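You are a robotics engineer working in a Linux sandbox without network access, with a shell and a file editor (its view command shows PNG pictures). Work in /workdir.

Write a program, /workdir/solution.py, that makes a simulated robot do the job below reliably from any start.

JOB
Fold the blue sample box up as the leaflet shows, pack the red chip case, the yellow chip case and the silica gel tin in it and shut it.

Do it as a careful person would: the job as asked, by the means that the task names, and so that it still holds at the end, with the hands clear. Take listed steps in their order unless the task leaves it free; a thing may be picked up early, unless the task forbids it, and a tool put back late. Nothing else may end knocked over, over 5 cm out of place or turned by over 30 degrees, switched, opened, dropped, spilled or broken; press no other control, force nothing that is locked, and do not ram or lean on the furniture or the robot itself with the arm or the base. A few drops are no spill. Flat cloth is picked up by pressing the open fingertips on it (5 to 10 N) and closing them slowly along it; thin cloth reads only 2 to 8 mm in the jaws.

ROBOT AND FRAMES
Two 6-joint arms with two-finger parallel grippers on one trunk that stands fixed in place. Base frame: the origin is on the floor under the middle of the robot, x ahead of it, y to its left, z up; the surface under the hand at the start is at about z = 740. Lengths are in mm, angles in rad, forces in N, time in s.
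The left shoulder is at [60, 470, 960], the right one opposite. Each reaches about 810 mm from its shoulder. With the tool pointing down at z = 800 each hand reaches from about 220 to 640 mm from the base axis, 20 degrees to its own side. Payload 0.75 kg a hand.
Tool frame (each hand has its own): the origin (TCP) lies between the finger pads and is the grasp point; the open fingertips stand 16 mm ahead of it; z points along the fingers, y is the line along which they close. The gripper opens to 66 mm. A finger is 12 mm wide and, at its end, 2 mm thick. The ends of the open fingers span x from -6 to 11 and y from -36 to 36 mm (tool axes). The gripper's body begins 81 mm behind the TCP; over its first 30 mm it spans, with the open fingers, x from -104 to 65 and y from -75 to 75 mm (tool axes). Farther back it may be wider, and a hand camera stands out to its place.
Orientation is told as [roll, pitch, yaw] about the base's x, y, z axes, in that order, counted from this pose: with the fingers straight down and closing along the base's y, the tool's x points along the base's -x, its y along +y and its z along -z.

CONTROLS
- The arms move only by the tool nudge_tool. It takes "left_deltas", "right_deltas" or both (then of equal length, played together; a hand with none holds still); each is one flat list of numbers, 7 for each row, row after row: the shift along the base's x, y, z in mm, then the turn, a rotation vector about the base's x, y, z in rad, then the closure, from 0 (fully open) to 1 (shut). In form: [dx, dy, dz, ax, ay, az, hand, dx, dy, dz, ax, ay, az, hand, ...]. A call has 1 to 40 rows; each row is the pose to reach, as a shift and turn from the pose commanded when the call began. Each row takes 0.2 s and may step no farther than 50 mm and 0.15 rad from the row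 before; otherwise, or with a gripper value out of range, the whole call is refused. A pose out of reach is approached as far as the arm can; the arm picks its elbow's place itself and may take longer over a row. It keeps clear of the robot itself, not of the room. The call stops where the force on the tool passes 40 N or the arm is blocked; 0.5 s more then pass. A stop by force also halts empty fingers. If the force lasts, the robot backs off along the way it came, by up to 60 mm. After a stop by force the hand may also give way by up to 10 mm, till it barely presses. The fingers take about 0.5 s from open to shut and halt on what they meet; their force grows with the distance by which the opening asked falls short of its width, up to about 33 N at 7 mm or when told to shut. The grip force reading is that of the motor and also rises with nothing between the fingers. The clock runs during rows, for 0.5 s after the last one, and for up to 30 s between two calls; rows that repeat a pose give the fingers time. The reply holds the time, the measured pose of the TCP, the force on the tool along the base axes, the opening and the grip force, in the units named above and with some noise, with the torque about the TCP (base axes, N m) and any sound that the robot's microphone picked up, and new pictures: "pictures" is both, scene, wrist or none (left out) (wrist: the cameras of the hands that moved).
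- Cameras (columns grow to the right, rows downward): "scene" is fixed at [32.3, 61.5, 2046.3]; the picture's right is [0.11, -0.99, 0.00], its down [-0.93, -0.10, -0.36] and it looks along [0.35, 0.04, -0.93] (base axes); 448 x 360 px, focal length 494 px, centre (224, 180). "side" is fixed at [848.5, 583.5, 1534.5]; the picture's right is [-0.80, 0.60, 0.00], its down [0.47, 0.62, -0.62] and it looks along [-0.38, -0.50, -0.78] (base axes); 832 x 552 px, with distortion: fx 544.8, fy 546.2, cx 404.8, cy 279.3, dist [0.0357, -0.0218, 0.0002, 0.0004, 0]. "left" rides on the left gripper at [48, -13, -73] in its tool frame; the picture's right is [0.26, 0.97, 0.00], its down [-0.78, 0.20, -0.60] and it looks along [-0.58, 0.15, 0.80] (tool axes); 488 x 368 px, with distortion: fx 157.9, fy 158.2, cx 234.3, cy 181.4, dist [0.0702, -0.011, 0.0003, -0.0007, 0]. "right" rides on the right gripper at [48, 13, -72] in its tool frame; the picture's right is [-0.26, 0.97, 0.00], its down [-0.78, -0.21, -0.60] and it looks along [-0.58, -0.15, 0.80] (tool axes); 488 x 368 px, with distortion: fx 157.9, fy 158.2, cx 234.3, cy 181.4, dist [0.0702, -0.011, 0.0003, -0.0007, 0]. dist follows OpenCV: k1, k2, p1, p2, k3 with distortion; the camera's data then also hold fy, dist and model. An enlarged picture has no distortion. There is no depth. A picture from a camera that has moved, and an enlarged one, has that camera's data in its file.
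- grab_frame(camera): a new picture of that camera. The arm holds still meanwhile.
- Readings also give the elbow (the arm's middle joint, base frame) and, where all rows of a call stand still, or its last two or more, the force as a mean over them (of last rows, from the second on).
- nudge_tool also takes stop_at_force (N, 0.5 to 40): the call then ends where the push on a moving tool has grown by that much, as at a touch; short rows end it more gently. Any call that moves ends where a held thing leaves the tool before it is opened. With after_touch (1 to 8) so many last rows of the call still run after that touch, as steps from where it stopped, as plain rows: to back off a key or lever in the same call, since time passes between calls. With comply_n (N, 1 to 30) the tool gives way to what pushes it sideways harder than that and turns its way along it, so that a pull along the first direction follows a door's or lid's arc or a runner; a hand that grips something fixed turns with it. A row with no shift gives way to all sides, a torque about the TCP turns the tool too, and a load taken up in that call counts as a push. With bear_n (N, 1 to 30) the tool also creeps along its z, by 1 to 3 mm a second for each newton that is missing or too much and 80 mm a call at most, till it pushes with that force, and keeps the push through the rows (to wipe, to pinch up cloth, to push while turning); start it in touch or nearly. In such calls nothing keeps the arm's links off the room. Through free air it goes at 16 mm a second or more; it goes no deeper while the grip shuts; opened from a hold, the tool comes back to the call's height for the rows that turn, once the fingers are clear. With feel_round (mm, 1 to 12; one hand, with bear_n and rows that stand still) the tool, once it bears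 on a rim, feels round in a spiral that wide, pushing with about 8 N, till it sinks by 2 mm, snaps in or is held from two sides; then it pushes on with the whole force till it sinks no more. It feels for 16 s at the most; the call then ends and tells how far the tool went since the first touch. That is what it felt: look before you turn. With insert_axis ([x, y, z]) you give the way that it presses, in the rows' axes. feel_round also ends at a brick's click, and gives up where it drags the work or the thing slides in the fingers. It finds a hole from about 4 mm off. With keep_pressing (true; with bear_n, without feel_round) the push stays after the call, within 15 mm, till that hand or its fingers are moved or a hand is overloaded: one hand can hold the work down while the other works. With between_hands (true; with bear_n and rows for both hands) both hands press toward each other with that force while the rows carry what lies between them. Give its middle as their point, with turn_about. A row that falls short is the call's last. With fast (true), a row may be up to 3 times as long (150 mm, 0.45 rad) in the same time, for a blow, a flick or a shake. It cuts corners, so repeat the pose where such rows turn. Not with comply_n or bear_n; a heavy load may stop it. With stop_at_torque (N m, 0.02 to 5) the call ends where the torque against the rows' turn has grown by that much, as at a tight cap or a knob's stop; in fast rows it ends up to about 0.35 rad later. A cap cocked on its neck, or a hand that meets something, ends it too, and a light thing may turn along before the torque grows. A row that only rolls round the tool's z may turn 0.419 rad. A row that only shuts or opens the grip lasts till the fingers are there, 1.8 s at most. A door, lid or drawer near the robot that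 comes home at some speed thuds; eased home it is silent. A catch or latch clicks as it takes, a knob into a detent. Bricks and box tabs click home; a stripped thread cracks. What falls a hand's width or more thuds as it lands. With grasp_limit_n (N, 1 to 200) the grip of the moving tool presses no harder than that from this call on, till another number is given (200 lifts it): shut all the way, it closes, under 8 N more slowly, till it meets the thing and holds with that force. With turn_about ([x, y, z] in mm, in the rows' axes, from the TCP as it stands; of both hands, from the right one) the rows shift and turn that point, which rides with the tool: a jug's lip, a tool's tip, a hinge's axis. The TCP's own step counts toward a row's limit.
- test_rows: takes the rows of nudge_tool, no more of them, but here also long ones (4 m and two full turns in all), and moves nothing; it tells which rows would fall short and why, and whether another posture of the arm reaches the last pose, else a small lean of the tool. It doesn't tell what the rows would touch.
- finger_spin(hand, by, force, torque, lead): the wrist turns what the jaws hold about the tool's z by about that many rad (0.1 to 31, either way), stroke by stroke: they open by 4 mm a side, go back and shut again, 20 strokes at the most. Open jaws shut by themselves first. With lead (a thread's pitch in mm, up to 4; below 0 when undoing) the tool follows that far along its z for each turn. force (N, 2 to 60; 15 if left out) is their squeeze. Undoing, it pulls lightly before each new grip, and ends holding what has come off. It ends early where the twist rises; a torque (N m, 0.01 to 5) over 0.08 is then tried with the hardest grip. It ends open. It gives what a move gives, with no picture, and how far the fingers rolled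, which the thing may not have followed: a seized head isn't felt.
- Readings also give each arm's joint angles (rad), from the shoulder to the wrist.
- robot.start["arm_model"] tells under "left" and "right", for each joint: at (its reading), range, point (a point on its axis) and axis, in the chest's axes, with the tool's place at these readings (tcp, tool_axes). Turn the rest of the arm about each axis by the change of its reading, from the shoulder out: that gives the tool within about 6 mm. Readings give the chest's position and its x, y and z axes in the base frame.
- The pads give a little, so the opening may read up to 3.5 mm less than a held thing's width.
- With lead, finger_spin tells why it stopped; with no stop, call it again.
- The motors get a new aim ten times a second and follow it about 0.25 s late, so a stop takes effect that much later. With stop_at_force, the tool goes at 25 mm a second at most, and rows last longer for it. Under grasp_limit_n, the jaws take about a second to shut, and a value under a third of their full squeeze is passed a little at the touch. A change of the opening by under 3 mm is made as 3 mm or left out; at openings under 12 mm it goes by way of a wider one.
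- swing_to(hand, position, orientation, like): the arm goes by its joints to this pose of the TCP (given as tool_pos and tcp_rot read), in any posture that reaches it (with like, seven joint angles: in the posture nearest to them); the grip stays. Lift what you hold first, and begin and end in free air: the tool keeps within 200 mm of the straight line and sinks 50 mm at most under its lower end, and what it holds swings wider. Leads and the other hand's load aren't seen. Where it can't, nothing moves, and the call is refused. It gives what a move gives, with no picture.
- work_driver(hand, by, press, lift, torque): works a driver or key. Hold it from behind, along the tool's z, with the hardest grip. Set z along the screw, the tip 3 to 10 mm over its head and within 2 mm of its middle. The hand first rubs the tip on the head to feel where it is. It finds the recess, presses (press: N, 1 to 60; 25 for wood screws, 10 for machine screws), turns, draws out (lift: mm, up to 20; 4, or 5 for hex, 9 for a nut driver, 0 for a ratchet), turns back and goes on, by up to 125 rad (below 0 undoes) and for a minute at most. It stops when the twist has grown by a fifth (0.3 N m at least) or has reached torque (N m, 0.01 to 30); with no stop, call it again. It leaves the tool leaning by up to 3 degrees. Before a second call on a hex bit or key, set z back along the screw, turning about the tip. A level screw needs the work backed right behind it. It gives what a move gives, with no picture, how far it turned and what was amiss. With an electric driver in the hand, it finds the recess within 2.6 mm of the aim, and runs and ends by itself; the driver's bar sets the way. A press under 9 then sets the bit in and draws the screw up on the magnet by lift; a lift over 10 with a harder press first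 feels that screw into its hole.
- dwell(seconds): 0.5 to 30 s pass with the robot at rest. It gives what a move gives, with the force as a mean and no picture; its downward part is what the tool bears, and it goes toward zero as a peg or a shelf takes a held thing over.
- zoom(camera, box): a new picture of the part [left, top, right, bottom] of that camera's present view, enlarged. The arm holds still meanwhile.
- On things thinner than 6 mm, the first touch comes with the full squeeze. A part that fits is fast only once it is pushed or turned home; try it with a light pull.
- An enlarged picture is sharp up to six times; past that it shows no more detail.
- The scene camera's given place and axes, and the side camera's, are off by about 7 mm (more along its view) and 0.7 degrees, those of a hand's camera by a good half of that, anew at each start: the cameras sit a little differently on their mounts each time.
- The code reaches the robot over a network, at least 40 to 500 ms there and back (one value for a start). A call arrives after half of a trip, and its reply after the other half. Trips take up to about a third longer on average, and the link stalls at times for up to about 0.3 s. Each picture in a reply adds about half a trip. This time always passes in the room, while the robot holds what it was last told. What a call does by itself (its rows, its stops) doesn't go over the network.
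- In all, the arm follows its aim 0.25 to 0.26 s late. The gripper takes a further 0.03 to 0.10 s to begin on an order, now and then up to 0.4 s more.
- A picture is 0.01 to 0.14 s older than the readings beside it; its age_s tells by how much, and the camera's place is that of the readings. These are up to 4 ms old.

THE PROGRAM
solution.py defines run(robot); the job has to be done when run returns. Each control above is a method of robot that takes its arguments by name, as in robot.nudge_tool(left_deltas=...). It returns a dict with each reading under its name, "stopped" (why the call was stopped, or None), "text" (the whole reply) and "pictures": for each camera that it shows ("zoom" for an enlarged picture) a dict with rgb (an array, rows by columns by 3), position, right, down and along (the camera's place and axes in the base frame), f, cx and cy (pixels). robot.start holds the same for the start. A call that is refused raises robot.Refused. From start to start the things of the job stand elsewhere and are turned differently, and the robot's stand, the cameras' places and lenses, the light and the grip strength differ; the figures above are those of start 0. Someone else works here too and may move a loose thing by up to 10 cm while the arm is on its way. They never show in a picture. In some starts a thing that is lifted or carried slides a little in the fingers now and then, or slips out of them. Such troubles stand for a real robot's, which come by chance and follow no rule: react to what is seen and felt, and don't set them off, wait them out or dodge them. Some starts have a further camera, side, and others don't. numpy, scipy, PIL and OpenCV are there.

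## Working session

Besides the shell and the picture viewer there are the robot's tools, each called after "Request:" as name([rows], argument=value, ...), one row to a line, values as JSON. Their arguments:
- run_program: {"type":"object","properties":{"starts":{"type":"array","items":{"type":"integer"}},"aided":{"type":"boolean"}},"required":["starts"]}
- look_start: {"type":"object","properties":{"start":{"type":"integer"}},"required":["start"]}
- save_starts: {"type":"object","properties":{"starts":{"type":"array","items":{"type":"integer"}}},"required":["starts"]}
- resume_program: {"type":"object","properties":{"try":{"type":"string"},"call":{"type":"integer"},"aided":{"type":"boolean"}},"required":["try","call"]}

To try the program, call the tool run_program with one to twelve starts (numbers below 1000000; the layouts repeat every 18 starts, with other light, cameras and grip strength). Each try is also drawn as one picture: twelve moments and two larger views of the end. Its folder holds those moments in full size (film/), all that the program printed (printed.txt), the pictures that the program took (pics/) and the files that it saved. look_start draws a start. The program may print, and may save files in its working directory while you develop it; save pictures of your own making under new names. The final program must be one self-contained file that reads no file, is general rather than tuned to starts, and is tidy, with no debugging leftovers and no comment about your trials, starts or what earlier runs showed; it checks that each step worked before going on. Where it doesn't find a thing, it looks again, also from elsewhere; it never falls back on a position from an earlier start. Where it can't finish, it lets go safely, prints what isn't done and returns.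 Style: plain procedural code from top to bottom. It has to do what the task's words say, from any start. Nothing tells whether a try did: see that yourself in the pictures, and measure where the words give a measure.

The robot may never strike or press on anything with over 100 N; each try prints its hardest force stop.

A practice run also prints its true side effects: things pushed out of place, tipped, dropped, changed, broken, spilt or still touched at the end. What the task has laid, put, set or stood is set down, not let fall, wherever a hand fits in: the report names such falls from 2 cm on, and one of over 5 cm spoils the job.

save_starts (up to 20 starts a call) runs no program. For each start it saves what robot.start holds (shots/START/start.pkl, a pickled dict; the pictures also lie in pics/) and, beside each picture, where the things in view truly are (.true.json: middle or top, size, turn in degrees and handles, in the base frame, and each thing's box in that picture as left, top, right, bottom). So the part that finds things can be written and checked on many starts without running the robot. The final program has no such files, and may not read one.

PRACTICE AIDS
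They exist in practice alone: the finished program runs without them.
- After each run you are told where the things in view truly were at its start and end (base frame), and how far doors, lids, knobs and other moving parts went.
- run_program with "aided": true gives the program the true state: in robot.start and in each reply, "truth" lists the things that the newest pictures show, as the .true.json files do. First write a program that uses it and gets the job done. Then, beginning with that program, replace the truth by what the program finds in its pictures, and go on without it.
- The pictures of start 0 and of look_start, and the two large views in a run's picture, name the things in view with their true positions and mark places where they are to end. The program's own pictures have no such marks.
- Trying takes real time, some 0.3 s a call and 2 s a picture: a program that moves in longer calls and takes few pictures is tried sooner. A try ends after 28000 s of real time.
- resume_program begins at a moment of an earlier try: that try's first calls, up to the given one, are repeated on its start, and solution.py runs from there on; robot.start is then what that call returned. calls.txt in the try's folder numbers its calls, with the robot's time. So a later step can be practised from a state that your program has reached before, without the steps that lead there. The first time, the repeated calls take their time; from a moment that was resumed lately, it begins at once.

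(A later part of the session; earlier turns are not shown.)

```bash
cd /workdir; ls; ls src dev tools; wc -l src/* dev/*.py
```

```text
dev
pics
runs
shots
solution.py
src
start0
tools
view
dev:
__pycache__
base.py
check.py
dbg.py
judge.py
model.py
motion.py
setup_.py
steps.py
vision.py
work.py

src:
p1.py
p2.py
p3.py

tools:
calfit.py
dry.py
geom.py
kinfit.py
kinfit2.py
last.sh
mosaic.py
servo.py
servo2.py
stand.py
starts.py
stiff.py
tile.py
  308 src/p1.py
  360 src/p2.py
   55 src/p3.py
   59 dev/base.py
   50 dev/check.py
   46 dev/dbg.py
   56 dev/judge.py
   15 dev/model.py
  329 dev/motion.py
   32 dev/setup_.py
  269 dev/steps.py
  315 dev/vision.py
   60 dev/work.py
 1954 total
```

```bash
cd /workdir; cat src/p1.py
```

```text
"""Folds the sample box, packs the two chip cases and the silica gel tin in it, and shuts it."""
from itertools import product

import cv2
import numpy as np
from numpy import radians as rad
from scipy.ndimage import map_coordinates
from scipy.spatial import ConvexHull
from scipy.spatial.transform import Rotation

# ---------------------------------------------------------------- basics

HANDS = ("left", "right")
SIGN = {"left": 1.0, "right": -1.0}
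TABLE = 740.0
DOWN = np.diag([-1.0, 1.0, -1.0])
UP = np.array([0.0, 0.0, 1.0])
TIP = np.array([3.4, 0.0, 16.0])
OPEN = 66.0
JOINTS = [0, 1, 3, 4, 5, 6]
Q_LOW = np.array([-3.05, -1.81, 0.3, -3.05, -1.83, -3.05])
Q_HIGH = np.array([3.05, 1.22, 3.1, 3.05, 2.19, 3.05])
SAG = np.array([0, 0.00276, 0.0023, 0.006, 0.008, 0])
RUB = np.array([0.002, 0.003, 0.0027, 0.002, 0.003, 0.002])
RUB_LOAD = np.array([0, 0.0016, 0.0015, 0, 0, 0])
CREEP = np.array([0.2, 0.1, 0.25, 0.2, 0.2, 0.2])
STIFF = np.array([73.0, 280, 300, 90, 140, 15])
S = {}


class Trouble(Exception):
    """A step has not gone as it should."""


def require(condition, trouble):
    if not condition:
        raise Trouble(trouble)


def unit(v):
    v = np.asarray(v, float)
    return v / np.linalg.norm(v)


def turn(v):
    return cv2.Rodrigues(np.asarray(v, float))[0]


def turn_of(R):
    return Rotation.from_matrix(R).as_rotvec()


def rot_x(a):
    c, s = np.cos(a), np.sin(a)
    return np.array([[1, 0, 0], [0, c, -s], [0, s, c]])


def rot_y(a):
    c, s = np.cos(a), np.sin(a)
    return np.array([[c, 0, s], [0, 1, 0], [-s, 0, c]])


def rot_z(a):
    c, s = np.cos(a), np.sin(a)
    return np.array([[c, -s, 0], [s, c, 0], [0, 0, 1]])


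def wrap(a):
    return (a + np.pi) % (2 * np.pi) - np.pi


# ---------------------------------------------------------------- the arms' model

def chain(hand, q):
    """Joint axes, points on them, and the TCP's place and axes."""
    m = SIGN[hand]
    shoulder = np.array([60.0, 470.0 * m, 960.0])
    upper = rot_z(-m * q[0]) @ rot_y(q[1])
    elbow = shoulder + upper @ [59.7, 0, 299.9]
    fore = upper @ rot_y(q[2])
    wrist = elbow + 299.85 * fore[:, 2]
    palm = fore @ rot_z(-m * q[3]) @ rot_y(q[4])
    R = palm @ rot_z(-m * q[5])
    axes = np.array([-m * UP, upper[:, 1], upper[:, 1], -m * fore[:, 2], palm[:, 1], -m * R[:, 2]])
    points = np.array([shoulder, shoulder, elbow, elbow, wrist, wrist])
    return axes, points, wrist + 199.75 * R[:, 2], R


def torques(axes, points, at, force):
    return (axes * np.cross((at - points) / 1000, force)).sum(1)


def weight_torques(hand, q):
    axes, points, _, R = chain(hand, q)
    shoulder, elbow, wrist = points[1], points[2], points[4]
    masses = [(0.79, 0.25 * shoulder + 0.75 * elbow, 2), (0.73, 0.37 * elbow + 0.63 * wrist, 3),
              (0.7, wrist + R @ [-8, 0, 104], 6)]
    return sum(torques(axes, points, at, -9.81 * kg * UP) * (np.arange(6) < n) for kg, at, n in masses)


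def true_pose(hand, q, errors=None, load=None):
    """Where the TCP truly is at these joint readings."""
    e = S["errors"][hand] if errors is None else errors
    load = weight_torques(hand, q) if load is None else load
    _, points, p, R = chain(hand, q + e[:6] + e[6:12] * load)
    lean = turn([e[15], e[16], 0])
    return points[0] + e[12:15] + lean @ (p - points[0]), lean @ R


def ideal_joints(hand, p, R):
    m = SIGN[hand]
    w = p - 199.75 * R[:, 2] - [60.0, 470.0 * m, 960.0]
    upper, fore, bend = np.hypot(59.7, 299.9), 299.85, np.arctan2(59.7, 299.9)
    heading = np.arctan2(w[1], w[0])
    elbow = np.arccos(np.clip((w @ w - upper ** 2 - fore ** 2) / (2 * upper * fore), -1, 0.99))
    lift = np.arctan2(np.hypot(w[0], w[1]), w[2]) - np.arctan2(fore * np.sin(elbow), upper + fore * np.cos(elbow))
    M = (rot_z(heading) @ rot_y(lift + elbow)).T @ R
    return np.array([-m * heading, lift - bend, elbow + bend, -m * np.arctan2(M[1, 2], M[0, 2]),
                     np.arccos(np.clip(M[2, 2], -1, 1)), -m * np.arctan2(M[2, 1], -M[2, 0])])


def joints_for(hand, tip, R, q, hold=0.0):
    """The joint readings that truly put the fingertips here; hold resists changes of the wrist's joints from q."""
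    start, q = q, q.copy()
    damping = np.array([3, 3, 3, hold, 3, hold]) ** 2
    for _ in range(20):
        p, turned = true_pose(hand, q)
        now = p + turned @ TIP
        miss = np.r_[tip - now, 40 * turn_of(R @ turned.T)]
        axes, points, _, _ = chain(hand, q + S["errors"][hand][:6])
        J = np.hstack([np.cross(axes, now - points), 40 * axes]).T
        step = np.linalg.solve(J.T @ J + np.diag(damping) + np.eye(6), J.T @ miss + damping * (start - q) * (hold > 0))
        q = np.clip(q + step * min(1, 0.4 / (np.abs(step).max() + 1e-9)), Q_LOW, Q_HIGH)
        if np.abs(step).max() < 2e-4:
            break
    return q, np.linalg.norm(miss)


def posture(hand, tip, R):
    """The joints for this pose, with the wrist bent the usual way."""
    return joints_for(hand, tip, R, np.clip(ideal_joints(hand, tip - R @ TIP, R), Q_LOW, Q_HIGH), 2.0)[0]


def reach_with(hand, tip, q):
    """Puts the fingertips here by the first three joints alone."""
    q = q.copy()
    for _ in range(12):
        p, R = true_pose(hand, q)
        axes, points, _, _ = chain(hand, q)
        J = np.cross(axes[:3], p + R @ TIP - points[:3]).T
        step = np.linalg.solve(J.T @ J + 900 * np.eye(3), J.T @ (tip - p - R @ TIP))
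        q[:3] = np.clip(q[:3] + step, Q_LOW[:3], Q_HIGH[:3])
        if np.abs(step).max() < 2e-4:
            break
    return q


# ---------------------------------------------------------------- moving

def read_pose(reply, hand):
    R = Rotation.from_euler("xyz", reply[hand + "_tcp_rot"]).as_matrix() @ DOWN
    return np.array(reply[hand + "_tool_pos"], float), R


def take(reply):
    """Notes a reply's readings, with the joint angles sharpened by the finer reading of the TCP."""
    for hand in HANDS:
        if hand + "_joint angles" in reply:
            q = np.array(reply[hand + "_joint angles"], float)[JOINTS]
            axes, points, p, _ = chain(hand, q)
            J = np.cross(axes, p - points).T
            miss = np.array(reply[hand + "_tool_pos"]) - p
            S["q"][hand] = q + J.T @ np.linalg.solve(J @ J.T + 300 ** 2 * np.eye(3), miss)
            S["gap"][hand] = reply[hand + "_finger_gap"]
    S["clicked"] |= "click" in str(reply.get("heard"))
    return reply


def tip_now(hand):
    p, R = true_pose(hand, S["q"][hand])
    return p + R @ TIP, R


def aim_for(hand, q, way, push):
    """The joint aim that brings the soft, rubbing joints to q, coming this way and pushing so."""
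    load = weight_torques(hand, q)
    axes, points, p, R = chain(hand, q)
    return (q - SAG * load + way * (RUB + RUB_LOAD * np.abs(load))
            + torques(axes, points, p + R @ TIP, push) / STIFF)


def send(aims, grips, **options):
    """Plays joint aims (one list a hand) as rows of nudge_tool."""
    hands = list(aims)
    rows = {h: [] for h in hands}
    last = {h: S["aim"][h] for h in hands}
    for k in range(len(aims[hands[0]])):
        legs = {}
        for h in hands:
            (p0, R0), last[h] = last[h], chain(h, aims[h][k])[2:]
            legs[h] = (p0, R0, last[h][0] - p0, turn_of(last[h][1] @ R0.T))
        parts = 1 + int(max(max(np.linalg.norm(leg[2]) / 49, np.linalg.norm(leg[3]) / 0.145) for leg in legs.values()))
        for h, (p0, R0, shift, swing) in legs.items():
            rows[h] += [(p0 + shift * t, turn(swing * t) @ R0, grips[h][k]) for t in np.arange(1, parts + 1) / parts]
    total = len(rows[hands[0]])
    size = int(np.ceil(total / np.ceil(total / 40)))
    for first in range(0, total, size):
        call, ends = {k: v for k, v in options.items() if k != "pictures" or first + size >= total}, {}
        for h in hands:
            p0, R0 = S["aim"][h]
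            flat = []
            for p, R, grip in rows[h][first:first + size]:
                flat += [*(p - p0), *turn_of(R @ R0.T), grip]
            call[h + "_deltas"], ends[h] = [float(v) for v in flat], ((p, R), grip)
        reply = take(S["robot"].nudge_tool(**call))
        for h in hands:
            S["aim"][h], S["grip"][h] = ends[h]
            if reply["stopped"]:
                S["aim"][h], S["push"][h] = chain(h, aim_for(h, S["q"][h], 0, np.zeros(3)))[2:], np.zeros(3)
                S["grip"][h] = 1 - S["gap"][h] / OPEN if ends[h][1] < 1 else 1.0
        require(not reply["stopped"], reply["stopped"])
    return reply


def play(paths, rest=1, **options):
    """Follows paths of (joints, grip, push), one a hand, making up for sag and friction."""
    count = max(len(path) for path in paths.values())
    aims, grips = {h: [] for h in paths}, {h: [] for h in paths}
    before = {h: (S["q"][h], S["grip"][h], S["push"][h]) for h in paths}
    ways = {h: np.zeros(6) for h in paths}

    def add(states):
        for h, (q, grip, push) in states.items():
            aims[h].append(aim_for(h, q, ways[h], push))
            grips[h].append(grip)
    for k in range(count + rest):
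        here = {h: path[min(k, len(path) - 1)] for h, path in paths.items()}
        old = ways
        ways = {h: np.clip((1 - CREEP) * old[h] + (here[h][0] - before[h][0]) / 0.001, -1, 1) for h in paths}
        if any(np.abs(ways[h] - old[h])[:3].max() > 0.9 for h in paths):
            add(before)
        add(here)
        before = here
    ways = {h: np.zeros(6) for h in paths}
    add(before)
    for h in paths:
        p, R = true_pose(h, before[h][0])
        S["goal"][h], S["push"][h] = (p + R @ TIP, R), before[h][2]
    return send(aims, grips, **options)


def to(p, R=None, gap=None, push=(0, 0, 0), step=30, free=False):
    """A way point for the point between the fingertips, step mm a row; a free move turns the wrist joint by joint."""
    return {"p": np.asarray(p, float), "R": R, "gap": gap, "push": np.asarray(push, float), "step": step, "free": free}


def trace(hand, route):
    q, grip, push = S["q"][hand], S["grip"][hand], S["push"][hand]
    p, R = tip_now(hand)
    path, worst = [], 0
    for w in route:
        R1 = R if w["R"] is None else w["R"]
        grip1 = grip if w["gap"] is None else float(np.clip(1 - w["gap"] / OPEN, 0, 1))
        q0, q1 = q, posture(hand, w["p"], R1) if w["free"] else q
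        swing = turn_of(R1 @ R.T)
        n = max(1, int(max(np.linalg.norm(w["p"] - p) / w["step"], np.linalg.norm(swing) / min(0.125, 0.015 * w["step"]),
                           np.abs(q1 - q0).max() / 0.2, np.linalg.norm(w["push"] - push) / 2.5, abs(grip1 - grip) * 3) + 0.99))
        for t in np.arange(1, n + 1) / n:
            if w["free"]:
                q = reach_with(hand, p + (w["p"] - p) * t, np.r_[q[:3], (q0 + (q1 - q0) * t)[3:]])
            else:
                q, miss = joints_for(hand, p + (w["p"] - p) * t, turn(swing * t) @ R, q, 8.0)
                worst = max(worst, miss)
            path.append((q, grip + (grip1 - grip) * t, push + (w["push"] - push) * t))
        p, R, grip, push = w["p"], R1, grip1, w["push"]
    require(worst < 15, "a place is out of the " + hand + " hand's reach")
    return path


def move(routes, **options):
    reply = play({h: trace(h, route) for h, route in routes.items()}, **options)
    for h, route in routes.items():
        if route[-1]["free"]:
            anchor(h)
    return reply


def anchor(hand):
    """After a move through free air: a clear miss shows that the robot's command has shifted against the aim."""
    (goal, R_goal), (p, R), (aim, R_aim) = S["goal"][hand], tip_now(hand), S["aim"][hand]
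    twist = R @ R_goal.T
    if np.linalg.norm(p - goal) > 3 or np.linalg.norm(turn_of(twist)) > 0.04:
        S["aim"][hand] = aim + p - R @ TIP - goal + R_goal @ TIP, twist @ R_aim


def attitude(heading, tilt, roll):
    """Tool axes: leaning tilt degrees from straight down toward heading, then rolled about the fingers."""
    return rot_z(np.radians(heading)) @ rot_y(-np.radians(tilt)) @ DOWN @ rot_z(np.radians(roll))


def swing(hand, q):
    p, R = chain(hand, q)[2:]
    like = np.insert(q, 2, 0.0)
    take(S["robot"].swing_to(hand=hand, position=p.tolist(), like=like.tolist(),
                             orientation=Rotation.from_matrix(R @ DOWN).as_euler("xyz").tolist()))
    S["aim"][hand], S["push"][hand] = (p, R), np.zeros(3)
```

```bash
cd /workdir; cat src/p2.py
```

```text
# ---------------------------------------------------------------- the box's model
# Box frame: origin under the middle of the floor panel, v toward the lid, z up, and u across,
# from the side of the hand nearer the lid ("-") to that of the hand nearer the front ("+").

CARD = 2.7


def both_halves(half):
    return half + [(-u, v) for u, v in half[::-1]]


def make_panels():
    """name, parent, a point of the crease, the crease's axis, outline in the flat blank."""
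    panels = [
        ("floor", None, (0, 0), (1, 0), both_halves([(81.5, -86.6), (81.5, 86.6)])),
        ("front", "floor", (0, -86.6), (-1, 0), both_halves([(81.5, -86.6), (83.1, -92), (83.1, -137.6)])),
        ("top", "front", (0, -137.6), (-1, 0), both_halves([(78.7, -137.6), (78.5, -144.4)])),
        ("inner", "top", (0, -144.4), (-1, 0),
         both_halves([(78.5, -144.4), (75, -192), (63, -192), (60, -195), (30, -195), (27, -192)])),
        ("back", "floor", (0, 86.6), (1, 0), both_halves([(81.5, 86.6), (81.5, 137.5)])),
        ("lid", "back", (0, 137.5), (1, 0), both_halves([(77.8, 137.5), (77.8, 300.4)])),
        ("flap", "lid", (0, 300.4), (1, 0), both_halves([(72, 300.4), (60.2, 342)]))]
    wing = [(77, 143.8), (85.7, 145.4), (93.5, 150.5), (103, 160.6), (111.7, 174), (120.1, 190.7), (120.1, 276), (77, 293)]
    ear = [(84.8, 83.2), (84.8, 141.5), (120.2, 141.5), (130.6, 121.5), (130.6, 83.2)]
    for s, tag in ((-1, "-"), (1, "+")):
        panels += [
            ("side" + tag, "floor", (81.5 * s, 0), (0, -s),
             [(u * s, v) for u, v in [(81.5, -83.2), (132.7, -83.2), (132.7, 83.2), (81.5, 83.2)]]),
            ("front_ear" + tag, "side" + tag, (0, -83.2), (-1, 0), [(u * s, -v) for u, v in ear]),
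            ("back_ear" + tag, "side" + tag, (0, 83.2), (1, 0), [(u * s, v) for u, v in ear]),
            ("wing" + tag, "lid", (77 * s, 0), (0, -s), [(u * s, v) for u, v in wing])]
    return panels


PANELS = make_panels()
PART = {panel[0]: i for i, panel in enumerate(PANELS)}


def make_blank():
    """The flat blank as a picture of panel numbers, 1 mm a pixel, with the origin at (400, 400)."""
    blank = np.full((801, 801), 99, np.uint8)
    for i, panel in enumerate(PANELS):
        cv2.fillPoly(blank, [np.round(np.array(panel[4])[:, ::-1] + 400).astype(np.int32)], i)
    return blank


BLANK = make_blank()


def panel_at(flat):
    cell = np.clip(np.round(flat[..., :2] + 400), 0, 800).astype(int)
    return BLANK[cell[..., 0], cell[..., 1]]


def make_rim():
    """Points along the panels' outlines: panel, place, outward direction."""
    rim = []
    for i, panel in enumerate(PANELS):
        poly = np.array(panel[4], float)
        sense = np.sign(cv2.contourArea(poly.astype(np.float32), True))
        for a, b in zip(poly, np.roll(poly, -1, 0)):
            length = np.linalg.norm(b - a)
            if length > 7:
                d = (b - a) / length
                for t in np.linspace(1.5, length - 1.5, 2 * max(1, int(length / 6)) + 1)[1::2]:
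                    rim.append([i, *(a + d * t), CARD / 2, sense * d[1], -sense * d[0], 0])
    rim = np.array(rim)
    return rim[:, 0].astype(int), rim[:, 1:4], rim[:, 4:7]


RIM_PANEL, RIM_AT, RIM_OUT = make_rim()
RIM_CUT = panel_at(RIM_AT + 1.5 * RIM_OUT) == 99


def panel_frames(box):
    """box = x, y, yaw and the fold of each panel after the floor; gives each panel's turn and shift."""
    Rs, ts = [rot_z(box[2]) * [S["mirror"], 1, 1]], [np.array([box[0], box[1], TABLE])]
    for i, (_, parent, at, axis, _) in enumerate(PANELS[1:], 1):
        Q = rot_x(axis[0] * box[2 + i]) if axis[0] else rot_y(axis[1] * box[2 + i])
        pivot = np.array([*at, CARD / 2])
        Rs.append(Rs[PART[parent]] @ Q)
        ts.append(ts[PART[parent]] + Rs[PART[parent]] @ (pivot - Q @ pivot))
    return np.array(Rs), np.array(ts)


def placed(frames, panels, flat):
    """Points of the flat blank, carried along by their panels."""
    return np.einsum("nij,nj->ni", frames[0][panels], flat) + frames[1][panels]


def rim_points(box):
    return placed(panel_frames(box), RIM_PANEL, RIM_AT)


def box_hulls(box):
    Rs, ts = panel_frames(box)
    return [np.array([[u, v, CARD / 2] for u, v in panel[4]]) @ R.T + t for panel, R, t in zip(PANELS, Rs, ts)]


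def first_hit(frames, eye, points):
    """How far beyond each point the sight line through it first meets the card; below 0 where it is hidden."""
    length = np.linalg.norm(points - eye, axis=1)
    origins = np.einsum("pi,pij->pj", eye - frames[1], frames[0])[:, None]
    rays = np.einsum("ni,pij->pnj", (points - eye) / length[:, None], frames[0])
    far = (CARD / 2 - origins[..., 2]) / (rays[..., 2] + 1e-9)
    hits = (panel_at(origins + far[..., None] * rays) == np.arange(len(PANELS))[:, None]) & (far > 0)
    return np.where(hits, far, np.inf).min(0) - length


def named(name):
    """The places in the box's state of the folds with this name; without its sign it means both."""
    return [2 + i for part, i in PART.items() if name in (part, part.rstrip("+-"))]


def folds(name):
    return np.degrees(S["box"][named(name)])


def expect(**angles):
    for name, angle in angles.items():
        S["box"][named(name)] = rad(angle)


# ---------------------------------------------------------------- the hands' shape and room

def block(xs, ys, zs):
    return np.array(list(product(xs, ys, zs)), float)


FINGER = np.vstack([block((-2, 9), (0, 2), (16,)), block((-27, 28), (3, 23), (-45,)), block((-22, 22), (5, 25), (-81,))])
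BODY = {hand: [block((-24, 24), (-75, 75), (-81, -115)), block((20, 63), np.array([-13, 13]) - 13 * SIGN[hand], (-64, -92)),
               block((-106, -20), (-22, 22), (-84, -135)), block((-30, 30), (-30, 30), (-115, -220))] for hand in HANDS}
FINGER_FACES = ConvexHull(FINGER).equations
BODY_FACES = {hand: [ConvexHull(piece).equations for piece in BODY[hand]] for hand in HANDS}
STAND = block((100, 140, 180), np.arange(-650, 651, 15), (770, 835))


def arm_hulls(hand, q, gap):
    """Convex pieces of the gripper, the two fingers first, and of the arm."""
    p, R = true_pose(hand, q)
    pieces = [(FINGER + [0, gap / 2, 0]) * [1, s, 1] for s in (1, -1)] + BODY[hand]
    points = chain(hand, q + S["errors"][hand][:6])[1] + S["errors"][hand][12:15]
    cube = block((-28, 28), (-28, 28), (-28, 28))
    return [piece @ R.T + p for piece in pieces] + [np.vstack([cube + points[2], cube + points[4]]),
                                                    np.vstack([1.5 * cube + points[1], 1.5 * cube + points[2]])]


def ease(hand, tip, R, near=STAND[:1], gap=None):
    """The least margin of a pose to the arm's limits and to these points; with a gap, the fingers count too."""
    p = tip - R @ TIP
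    q = np.degrees(ideal_joints(hand, p, R))
    stretch = np.linalg.norm(p - 199.75 * R[:, 2] - [60, 470 * SIGN[hand], 960])
    least = min((600 - stretch) / 1.5, 1.5 * (q[4] - 10), 2 * (122 - q[4]), 172 - np.abs(q[[2, 3, 5]]).max(), 2 * (68 - q[1]),
                (np.vstack(BODY[hand]) @ R[2]).min() + p[2] - TABLE)
    if least < -10:
        return least
    local = (np.vstack([STAND, near]) - p) @ R
    local = local[np.linalg.norm(local, axis=1) < 260]
    rooms = [(local, faces, 0) for faces in BODY_FACES[hand]]
    if gap is not None:
        rooms.append((np.column_stack([local[:, 0], np.abs(local[:, 1]) - gap / 2, local[:, 2]]), FINGER_FACES, 8))
    return min([least] + [(points @ faces[:, :3].T + faces[:, 3]).max(1).min(initial=99) + extra for points, faces, extra in rooms])


# ---------------------------------------------------------------- pictures

def make_view(name, picture):
    """A picture without distortion, with all that is needed to place its camera."""
    rgb, f = picture["rgb"], picture["f"]
    if "dist" in picture:
        K = np.array([[f, 0, picture["cx"] - 0.5], [0, picture.get("fy", f), picture["cy"] - 0.5], [0, 0, 1]])
        ideal = K.copy()
        ideal[1, 1] = f
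        maps = cv2.initUndistortRectifyMap(K, np.asarray(picture["dist"], float), None, ideal, rgb.shape[1::-1], cv2.CV_32FC1)
        rgb = cv2.remap(rgb, *maps, cv2.INTER_CUBIC)
    U, _, V = np.linalg.svd(np.column_stack([picture[k] for k in ("right", "down", "along")]))
    rgb = cv2.GaussianBlur(rgb.astype(np.float32), (0, 0), 0.7)
    return {"name": name, "rgb": rgb, "blue": rgb[..., 2] - rgb[..., 0], "bright": rgb.mean(2),
            "f": f, "centre": np.array([picture["cx"], picture["cy"]]) - 0.5,
            "read": (np.array(picture["position"], float), U @ V), "q": dict(S["q"]), "gap": dict(S["gap"]),
            "load": weight_torques(name, S["q"][name]) if name in HANDS else None}


def views_of(reply):
    return [make_view(name, picture) for name, picture in reply["pictures"].items()]


def scene():
    return make_view("scene", take(S["robot"].grab_frame(camera="scene"))["pictures"]["scene"])


def scene_around(points, margin):
    """An enlarged picture of the scene camera that holds these points."""
    wide = S["wide"]
    camera = camera_of(wide)
    px = project(wide, camera, points)
    pad = margin * wide["f"] / np.linalg.norm(np.mean(points, 0) - camera[0])
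    size = np.array(wide["rgb"].shape[1::-1], float)
    low = np.clip(px.min(0) - pad, 0, size - 40)
    high = np.clip(px.max(0) + pad, low + 40, size)
    reply = take(S["robot"].zoom(camera="scene", box=[float(v) for v in (*low, *high)]))
    return make_view("scene", reply["pictures"]["zoom"])


def camera_of(view, errors=None):
    """The camera's true place and axes."""
    name, (at, axes) = view["name"], view["read"]
    e = S["errors"][name] if errors is None else errors
    if name not in HANDS:
        return at + e[:3], turn(e[3:]) @ axes
    p0, R0 = chain(name, view["q"][name])[2:]
    p, R = true_pose(name, view["q"][name], e, view["load"])
    return p + R @ (R0.T @ (at - p0) + e[17:20]), R @ turn(e[20:23]) @ R0.T @ axes


def project(view, camera, points):
    local = (np.atleast_2d(points) - camera[0]) @ camera[1]
    return view["centre"] + view["f"] * local[:, :2] / np.maximum(local[:, 2:], 1e-3)


def robot_mask(view, camera):
    """The pixels that the arms may cover."""
    mask, near = np.zeros(view["rgb"].shape[:2], np.uint8), 12.0
    for hand in HANDS:
        hulls = arm_hulls(hand, view["q"][hand], view["gap"][hand])
        for hull in hulls[:2] if hand == view["name"] else hulls:
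            local = (hull - camera[0]) @ camera[1]
            ahead, behind = local[local[:, 2] >= near], local[local[:, 2] < near]
            local = np.array(list(ahead) + [a + (b - a) * (a[2] - near) / (a[2] - b[2]) for a in ahead for b in behind])
            if len(local) > 2:
                px = np.round(view["centre"] + view["f"] * local[:, :2] / local[:, 2:]).astype(np.int32)
                cv2.fillPoly(mask, [cv2.convexHull(px)], 1)
    return cv2.dilate(mask, np.ones((5, 5), np.uint8))


def sample(image, px, fill=0.0, order=1):
    return map_coordinates(image, [px[..., 1], px[..., 0]], order=order, cval=fill)


def is_blue(blue, bright):
    return blue > 12 + 0.12 * bright


def plan_of(view, image, xs, ys, z=TABLE):
    """The picture as it lies on a level plane: rows along x, columns along y."""
    X, Y = np.meshgrid(xs, ys, indexing="ij")
    px = project(view, camera_of(view), np.column_stack([X.ravel(), Y.ravel(), np.full(X.size, z)]))
    px = np.clip(px, -99, 9999).reshape(*X.shape, 2).astype(np.float32)
    return cv2.remap(image, px[..., 0], px[..., 1], cv2.INTER_LINEAR)


# ---------------------------------------------------------------- finding the box

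def model_edges(view, camera, box, inner):
    """Where the box's blue should end in a view: at its outline and, if inner, at the brown cut edges within it."""
    frames = panel_frames(box)
    world, face = placed(frames, RIM_PANEL, RIM_AT), frames[0][RIM_PANEL][:, :, 2]
    out = np.einsum("nij,nj->ni", frames[0][RIM_PANEL], RIM_OUT)
    depth = (world - camera[0]) @ camera[1][:, 2]
    pixel, along = np.maximum(depth, 20) / view["f"], np.cross(out, face)
    across = np.cross(along, world - camera[0])
    sight = np.linalg.norm(across, axis=1) / np.linalg.norm(world - camera[0], axis=1)
    across /= np.linalg.norm(across, axis=1)[:, None] + 1e-9
    cut = RIM_CUT & (((camera[0] - world) * out).sum(1) > 0)
    slant, spread = (face * across).sum(1), (out * across).sum(1)
    seen = (depth > 20) & (sight > 0.4) & (first_hit(frames, camera[0], world + 0.8 * out) > -4)
    found = []
    for way in (1, -1):
        side = np.where(cut, -1, 1) * way * np.sign(slant)
        corner = world + face * (side * CARD / 2)[:, None]
        def card(mm):
            return np.isfinite(first_hit(frames, camera[0], corner + across * (way * mm)[:, None]))
        outline = (way * spread > 0.12) & ~card(1 + 2 * pixel) & ~card(3.5 + 3 * pixel)
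        stripe = inner & cut & (CARD * np.abs(slant) > 1.8 * pixel) & card(-1.5 - pixel)
        for i in np.flatnonzero(seen & (outline | stripe)):
            found.append([RIM_PANEL[i], *(RIM_AT[i] + [0, 0, side[i] * CARD / 2]), *corner[i], *along[i], *(way * across[i]), outline[i]])
    found = np.array(found).reshape(-1, 14)
    px = project(view, camera, found[:, 4:7])
    normal = (project(view, camera, found[:, 4:7] + found[:, 7:10]) - px)[:, ::-1] * [1, -1]
    normal *= np.sign(((project(view, camera, found[:, 4:7] + found[:, 10:13]) - px) * normal).sum(1))[:, None]
    return found[:, 0].astype(int), found[:, 1:4], px, normal / (np.linalg.norm(normal, axis=1)[:, None] + 1e-9), found[:, 13] > 0


def find_edges(view, camera, box, reach):
    """Matches the model's edges with the places where the picture's blue ends, within reach pixels."""
    panel, flat, px, normal, outline = model_edges(view, camera, box, reach <= 8)
    steps = np.arange(-reach - 3, reach + 3.01, 0.5)
    line = px[:, None] + steps[None, :, None] * normal[:, None]
    blue, bright = sample(view["blue"], line), sample(view["bright"], line)
    hidden = sample(robot_mask(view, camera), line, 1, 0)
    beyond = np.where(outline[:, None], blue[:, 12:], np.minimum(blue[:, 9:-3], blue[:, 11:-1]))
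    good = (is_blue(blue[:, :-12], bright[:, :-12]) & (beyond < 0.45 * blue[:, :-12])
            & (bright[:, 12:] > 0.45 * bright[:, :-12]) & (hidden[:, 12:] + hidden[:, :-12] == 0))
    drop = np.where(good, blue[:, 4:-8] - blue[:, 8:-4], 0)
    best, rows = (drop * (1 - 0.5 * np.abs(steps[6:-6]) / reach)).argmax(1), np.arange(len(px))
    found = (drop[rows, best] > 6) & (best > 0) & (best < drop.shape[1] - 1)
    near = np.clip(best[:, None] + np.arange(-3, 4), 0, drop.shape[1] - 1)
    weight = np.maximum(drop[rows[:, None], near] - 0.5 * drop[rows, best][:, None], 0) + 1e-9
    shift = (weight * steps[6:-6][near]).sum(1) / weight.sum(1)
    return {"panel": panel[found], "flat": flat[found], "normal": normal[found], "px": (px + shift[:, None] * normal)[found],
            "sought": panel[hidden[:, len(steps) // 2] == 0]}


def fit_edges(views, start, spread, unpack, reaches):
    """Robust least squares over the values that unpack(view, x) turns into a camera and a box.
    Also gives, for each panel, how many edge points were met and how many were sought."""
    x = start.copy()
    for reach in reaches:
        edges, slopes = [find_edges(view, *unpack(view, x), reach) for view in views], []
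        for view, e in zip(views, edges):
            def misses(y):
                camera, box = unpack(view, y)
                return ((project(view, camera, placed(panel_frames(box), e["panel"], e["flat"])) - e["px"]) * e["normal"]).sum(1)
            r = misses(x)
            J = np.zeros((len(r), len(x)))
            for i in view["uses"][spread[view["uses"]] > 0]:
                J[:, i] = (misses(x + 0.01 * spread * (np.arange(len(x)) == i)) - r) / 0.01
            slopes.append((r, J))
        r, J = np.concatenate([s[0] for s in slopes]), np.vstack([s[1] for s in slopes])
        prior = np.divide(x - start, spread, out=np.zeros(len(x)), where=spread > 0)
        step = np.zeros(len(x))
        for _ in range(6):
            w = 1 / (1 + ((r + J @ step) / (0.3 * reach)) ** 2) / (0.5 * reach) ** 2
            step = -np.linalg.solve(J.T @ (J * w[:, None]) + np.eye(len(x)), J.T @ (w * r) + prior)
        x += step * spread
    met = np.concatenate([e["panel"] for e in edges])[np.abs(r + J @ step) < 1.3]
    return x, np.bincount(met, minlength=len(PANELS)), np.bincount(np.concatenate([e["sought"] for e in edges]), minlength=len(PANELS))


def search_box(view, box):
    """Tries all places and turns of the box, folded as given, on the blue of a view from above."""
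    cell, half = 4.0, 95
    xs, ys = np.arange(230 - half * cell, 680 + half * cell, cell), np.arange(-400 - half * cell, 400 + half * cell, cell)
    score = np.where(is_blue(view["blue"], view["bright"]), 1, -1).astype(np.float32) * (robot_mask(view, camera_of(view)) == 0)
    plan, eye, best = plan_of(view, score, xs, ys), camera_of(view)[0] - [420, 0, TABLE], (-np.inf, box)
    for yaw in rad(np.arange(0, 360, 3)):
        shape = np.zeros((2 * half + 1,) * 2, np.uint8)
        for hull in box_hulls(np.r_[0, 0, yaw, box[3:]]):
            shadow = eye + (hull - [0, 0, TABLE] - eye) * eye[2] / (eye[2] + TABLE - hull[:, 2:])
            cv2.fillPoly(shape, [np.round(shadow[:, 1::-1] / cell + half).astype(np.int32)], 1)
        pattern = 2.0 * shape - cv2.dilate(shape, np.ones((11, 11), np.uint8))
        match = cv2.matchTemplate(plan, pattern.astype(np.float32), cv2.TM_CCORR) / np.abs(pattern).sum()
        i, j = np.unravel_index(match.argmax(), match.shape)
        if match[i, j] > best[0]:
            best = (match[i, j], np.r_[xs[i + half], ys[j + half], yaw, box[3:]])
    return best[1]


def fit_all(views, box, box_spread, spreads, reaches):
    """Fits the box and, as far as their spreads let them, the errors of the cameras and arms."""
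    ends = np.cumsum([len(box)] + [len(s) for s in spreads.values()])
    span = {name: slice(a, b) for name, a, b in zip(spreads, ends, ends[1:])}
    for view in views:
        view["uses"] = np.r_[0:len(box), span[view["name"]]]
    x, met, sought = fit_edges(views, np.concatenate([box] + [S["errors"][name] for name in spreads]),
                               np.concatenate([box_spread, *spreads.values()]),
                               lambda view, x: (camera_of(view, x[span[view["name"]]]), x[:len(box)]), reaches)
    return x[:len(box)], {name: x[span[name]] for name in spreads}, met, sought
```

```bash
cd /workdir; cat src/p3.py; cat dev/work.py
```

```text
# ---------------------------------------------------------------- looking

ARM_SPREAD = np.r_[0.02, 0.02, 0.02, 0.05, 0.05, 0.05, 0, 0.001, 0.003, 0.005, 0.005, 0, 8, 8, 6, 0.008, 0.008,
                   2, 2, 2, 0.006, 0.006, 0.006]
FIRST_SPREADS = {"scene": np.r_[6, 6, 8, 0.01, 0.01, 0.01], "left": ARM_SPREAD, "right": ARM_SPREAD}
LATER_SPREADS = {"scene": np.zeros(6), **{hand: np.r_[np.zeros(17), 1.5, 1.5, 1.5, 0.005, 0.005, 0.005] for hand in HANDS}}


def aside(hand):
    return np.array([290, 350 * SIGN[hand], TABLE + 225]), attitude(-42 * SIGN[hand], 14, 0)


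def withdraw(hand):
    """Straight up, and then aside."""
    p = tip_now(hand)[0]
    return [to([p[0], p[1], max(p[2], TABLE + 175)], step=35), to(*aside(hand), OPEN, step=45, free=True)]


def look(*loose):
    """Takes the hands aside and finds the box, and the folds named, which are only roughly known."""
    views = views_of(move({h: withdraw(h) for h in HANDS}, rest=2, pictures="wrist"))
    spread = np.r_[10, 10, 0.07, np.full(len(PANELS) - 1, 0.01)]
    spread[[i for name in loose for i in named(name)]] = 0.15
    guess = S["box"]
    for _ in range(2):
        box, _, met, sought = fit_all([scene_around(rim_points(guess), 35)] + views, guess, spread, LATER_SPREADS, (24, 16, 10, 7, 5, 3, 2))
        if met.sum() > 0.5 * sought.sum():
            S["box"], S["seen"] = box, met / np.maximum(sought, 1)
            return lay(box[:3])
        guess = search_box(scene(), S["box"])
    raise Trouble("the box is not where and how it should be")


def survey():
    """Finds the flat blank, and from views of it the errors of the arms and cameras."""
    looks = [(-40, 150, 170, -40, 5, 0), (-50, 90, 110, -50, 20, 0), (-20, 110, 100, -95, 35, 60), (20, 120, 100, -90, 35, -50),
             (-40, 150, 90, -50, 10, -110), (-70, 140, 100, 0, 35, -60), (-60, 150, 90, -10, 30, 60), (-50, 150, 80, -50, 5, 100)]
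    for _ in range(3):
        box = search_box(scene(), S["box"])
        S["mirror"] = 1 if np.cos(box[2]) > 0 else -1
        views = [scene_around(rim_points(box), 50)]
        x, y = np.clip(rim_points(box).mean(0)[:2], (380, -120), (500, 120))
        for dx, dy, dz, heading, tilt, roll in looks:
            views += views_of(move({h: [to([x + dx, y + dy * SIGN[h], TABLE + dz], attitude(heading * SIGN[h], tilt, roll * SIGN[h]),
                                           step=40, free=True)] for h in HANDS}, rest=2, pictures="wrist"))
        move({h: withdraw(h) for h in HANDS})
        views.append(scene_around(rim_points(box), 50))
        box, errors, met, sought = fit_all(views, box, np.r_[30, 30, 0.1, np.zeros(len(PANELS) - 1)], FIRST_SPREADS,
                                           (28, 22, 16, 10, 6, 4, 2, 2))
        if met.sum() > 0.7 * sought.sum():
            S["box"], S["errors"] = box, errors
            return lay(box[:3])
    raise Trouble("the flat box was not found")


from check import *
from setup_ import *
import check, motion
rad = np.radians


def lay(x, y, yaw, z=0, pitch=0, roll=0, about=(0, 0, 0)):
    """Sets the work frame: the box at this place, raised by z, front end up by pitch, lid hand's side up by roll."""
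    flat = rot_z(yaw) * [S.get("mirror", 1), 1, 1]
    axes = flat @ rot_x(-rad(pitch)) @ rot_y(rad(roll))
    S["frame"] = np.array([x, y, TABLE + z]) + (flat - axes) @ about, axes


def D(u, v, z):
    """A direction of the work frame; u runs from the lid hand's side to the front hand's."""
    return S["frame"][1] @ [u, v, z]


def B(u, v, z):
    return S["frame"][0] + D(u, v, z)


def tool(z, x):
    z = unit(z)
    y = unit(np.cross(z, x))
    return np.column_stack([np.cross(y, z), y, z])


def A(heading, tilt, roll):
    R = attitude(heading, tilt, roll)
    return tool(D(*R[:, 2]), D(*R[:, 0]))


def local(p):
    return (p - S["frame"][0]) @ S["frame"][1]


def where(h):
    return local(tip_now(h)[0])


def sync():
    """dev: box from truth"""
    if globals().get("DRY"): return lay(*S["box"][:3])
    grab("scene"); T = truth_of()
    b = T["blue sample box"]
    names = {"front": "front wall", "top": "wall top", "inner": "inner wall", "back": "back wall", "lid": "lid", "flap": "lid flap"}
    for s, t in (("-", "left"), ("+", "right")):
        names.update({"side" + s: t + " side", "front ear" + s: t + " front ear", "back ear" + s: t + " back ear", "wing" + s: t + " lid wing"})
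    S["box"][:3] = b["centre"][0], b["centre"][1], rad(b["yaw"])
    for k, n in names.items():
        if n in T: S["box"][2 + PART[k]] = rad(T[n]["now"])


    lay(*S["box"][:3])


def look(tag,hands=HANDS):
    if not globals().get("DRY"): grab("scene")
    report(tag,hands)
```

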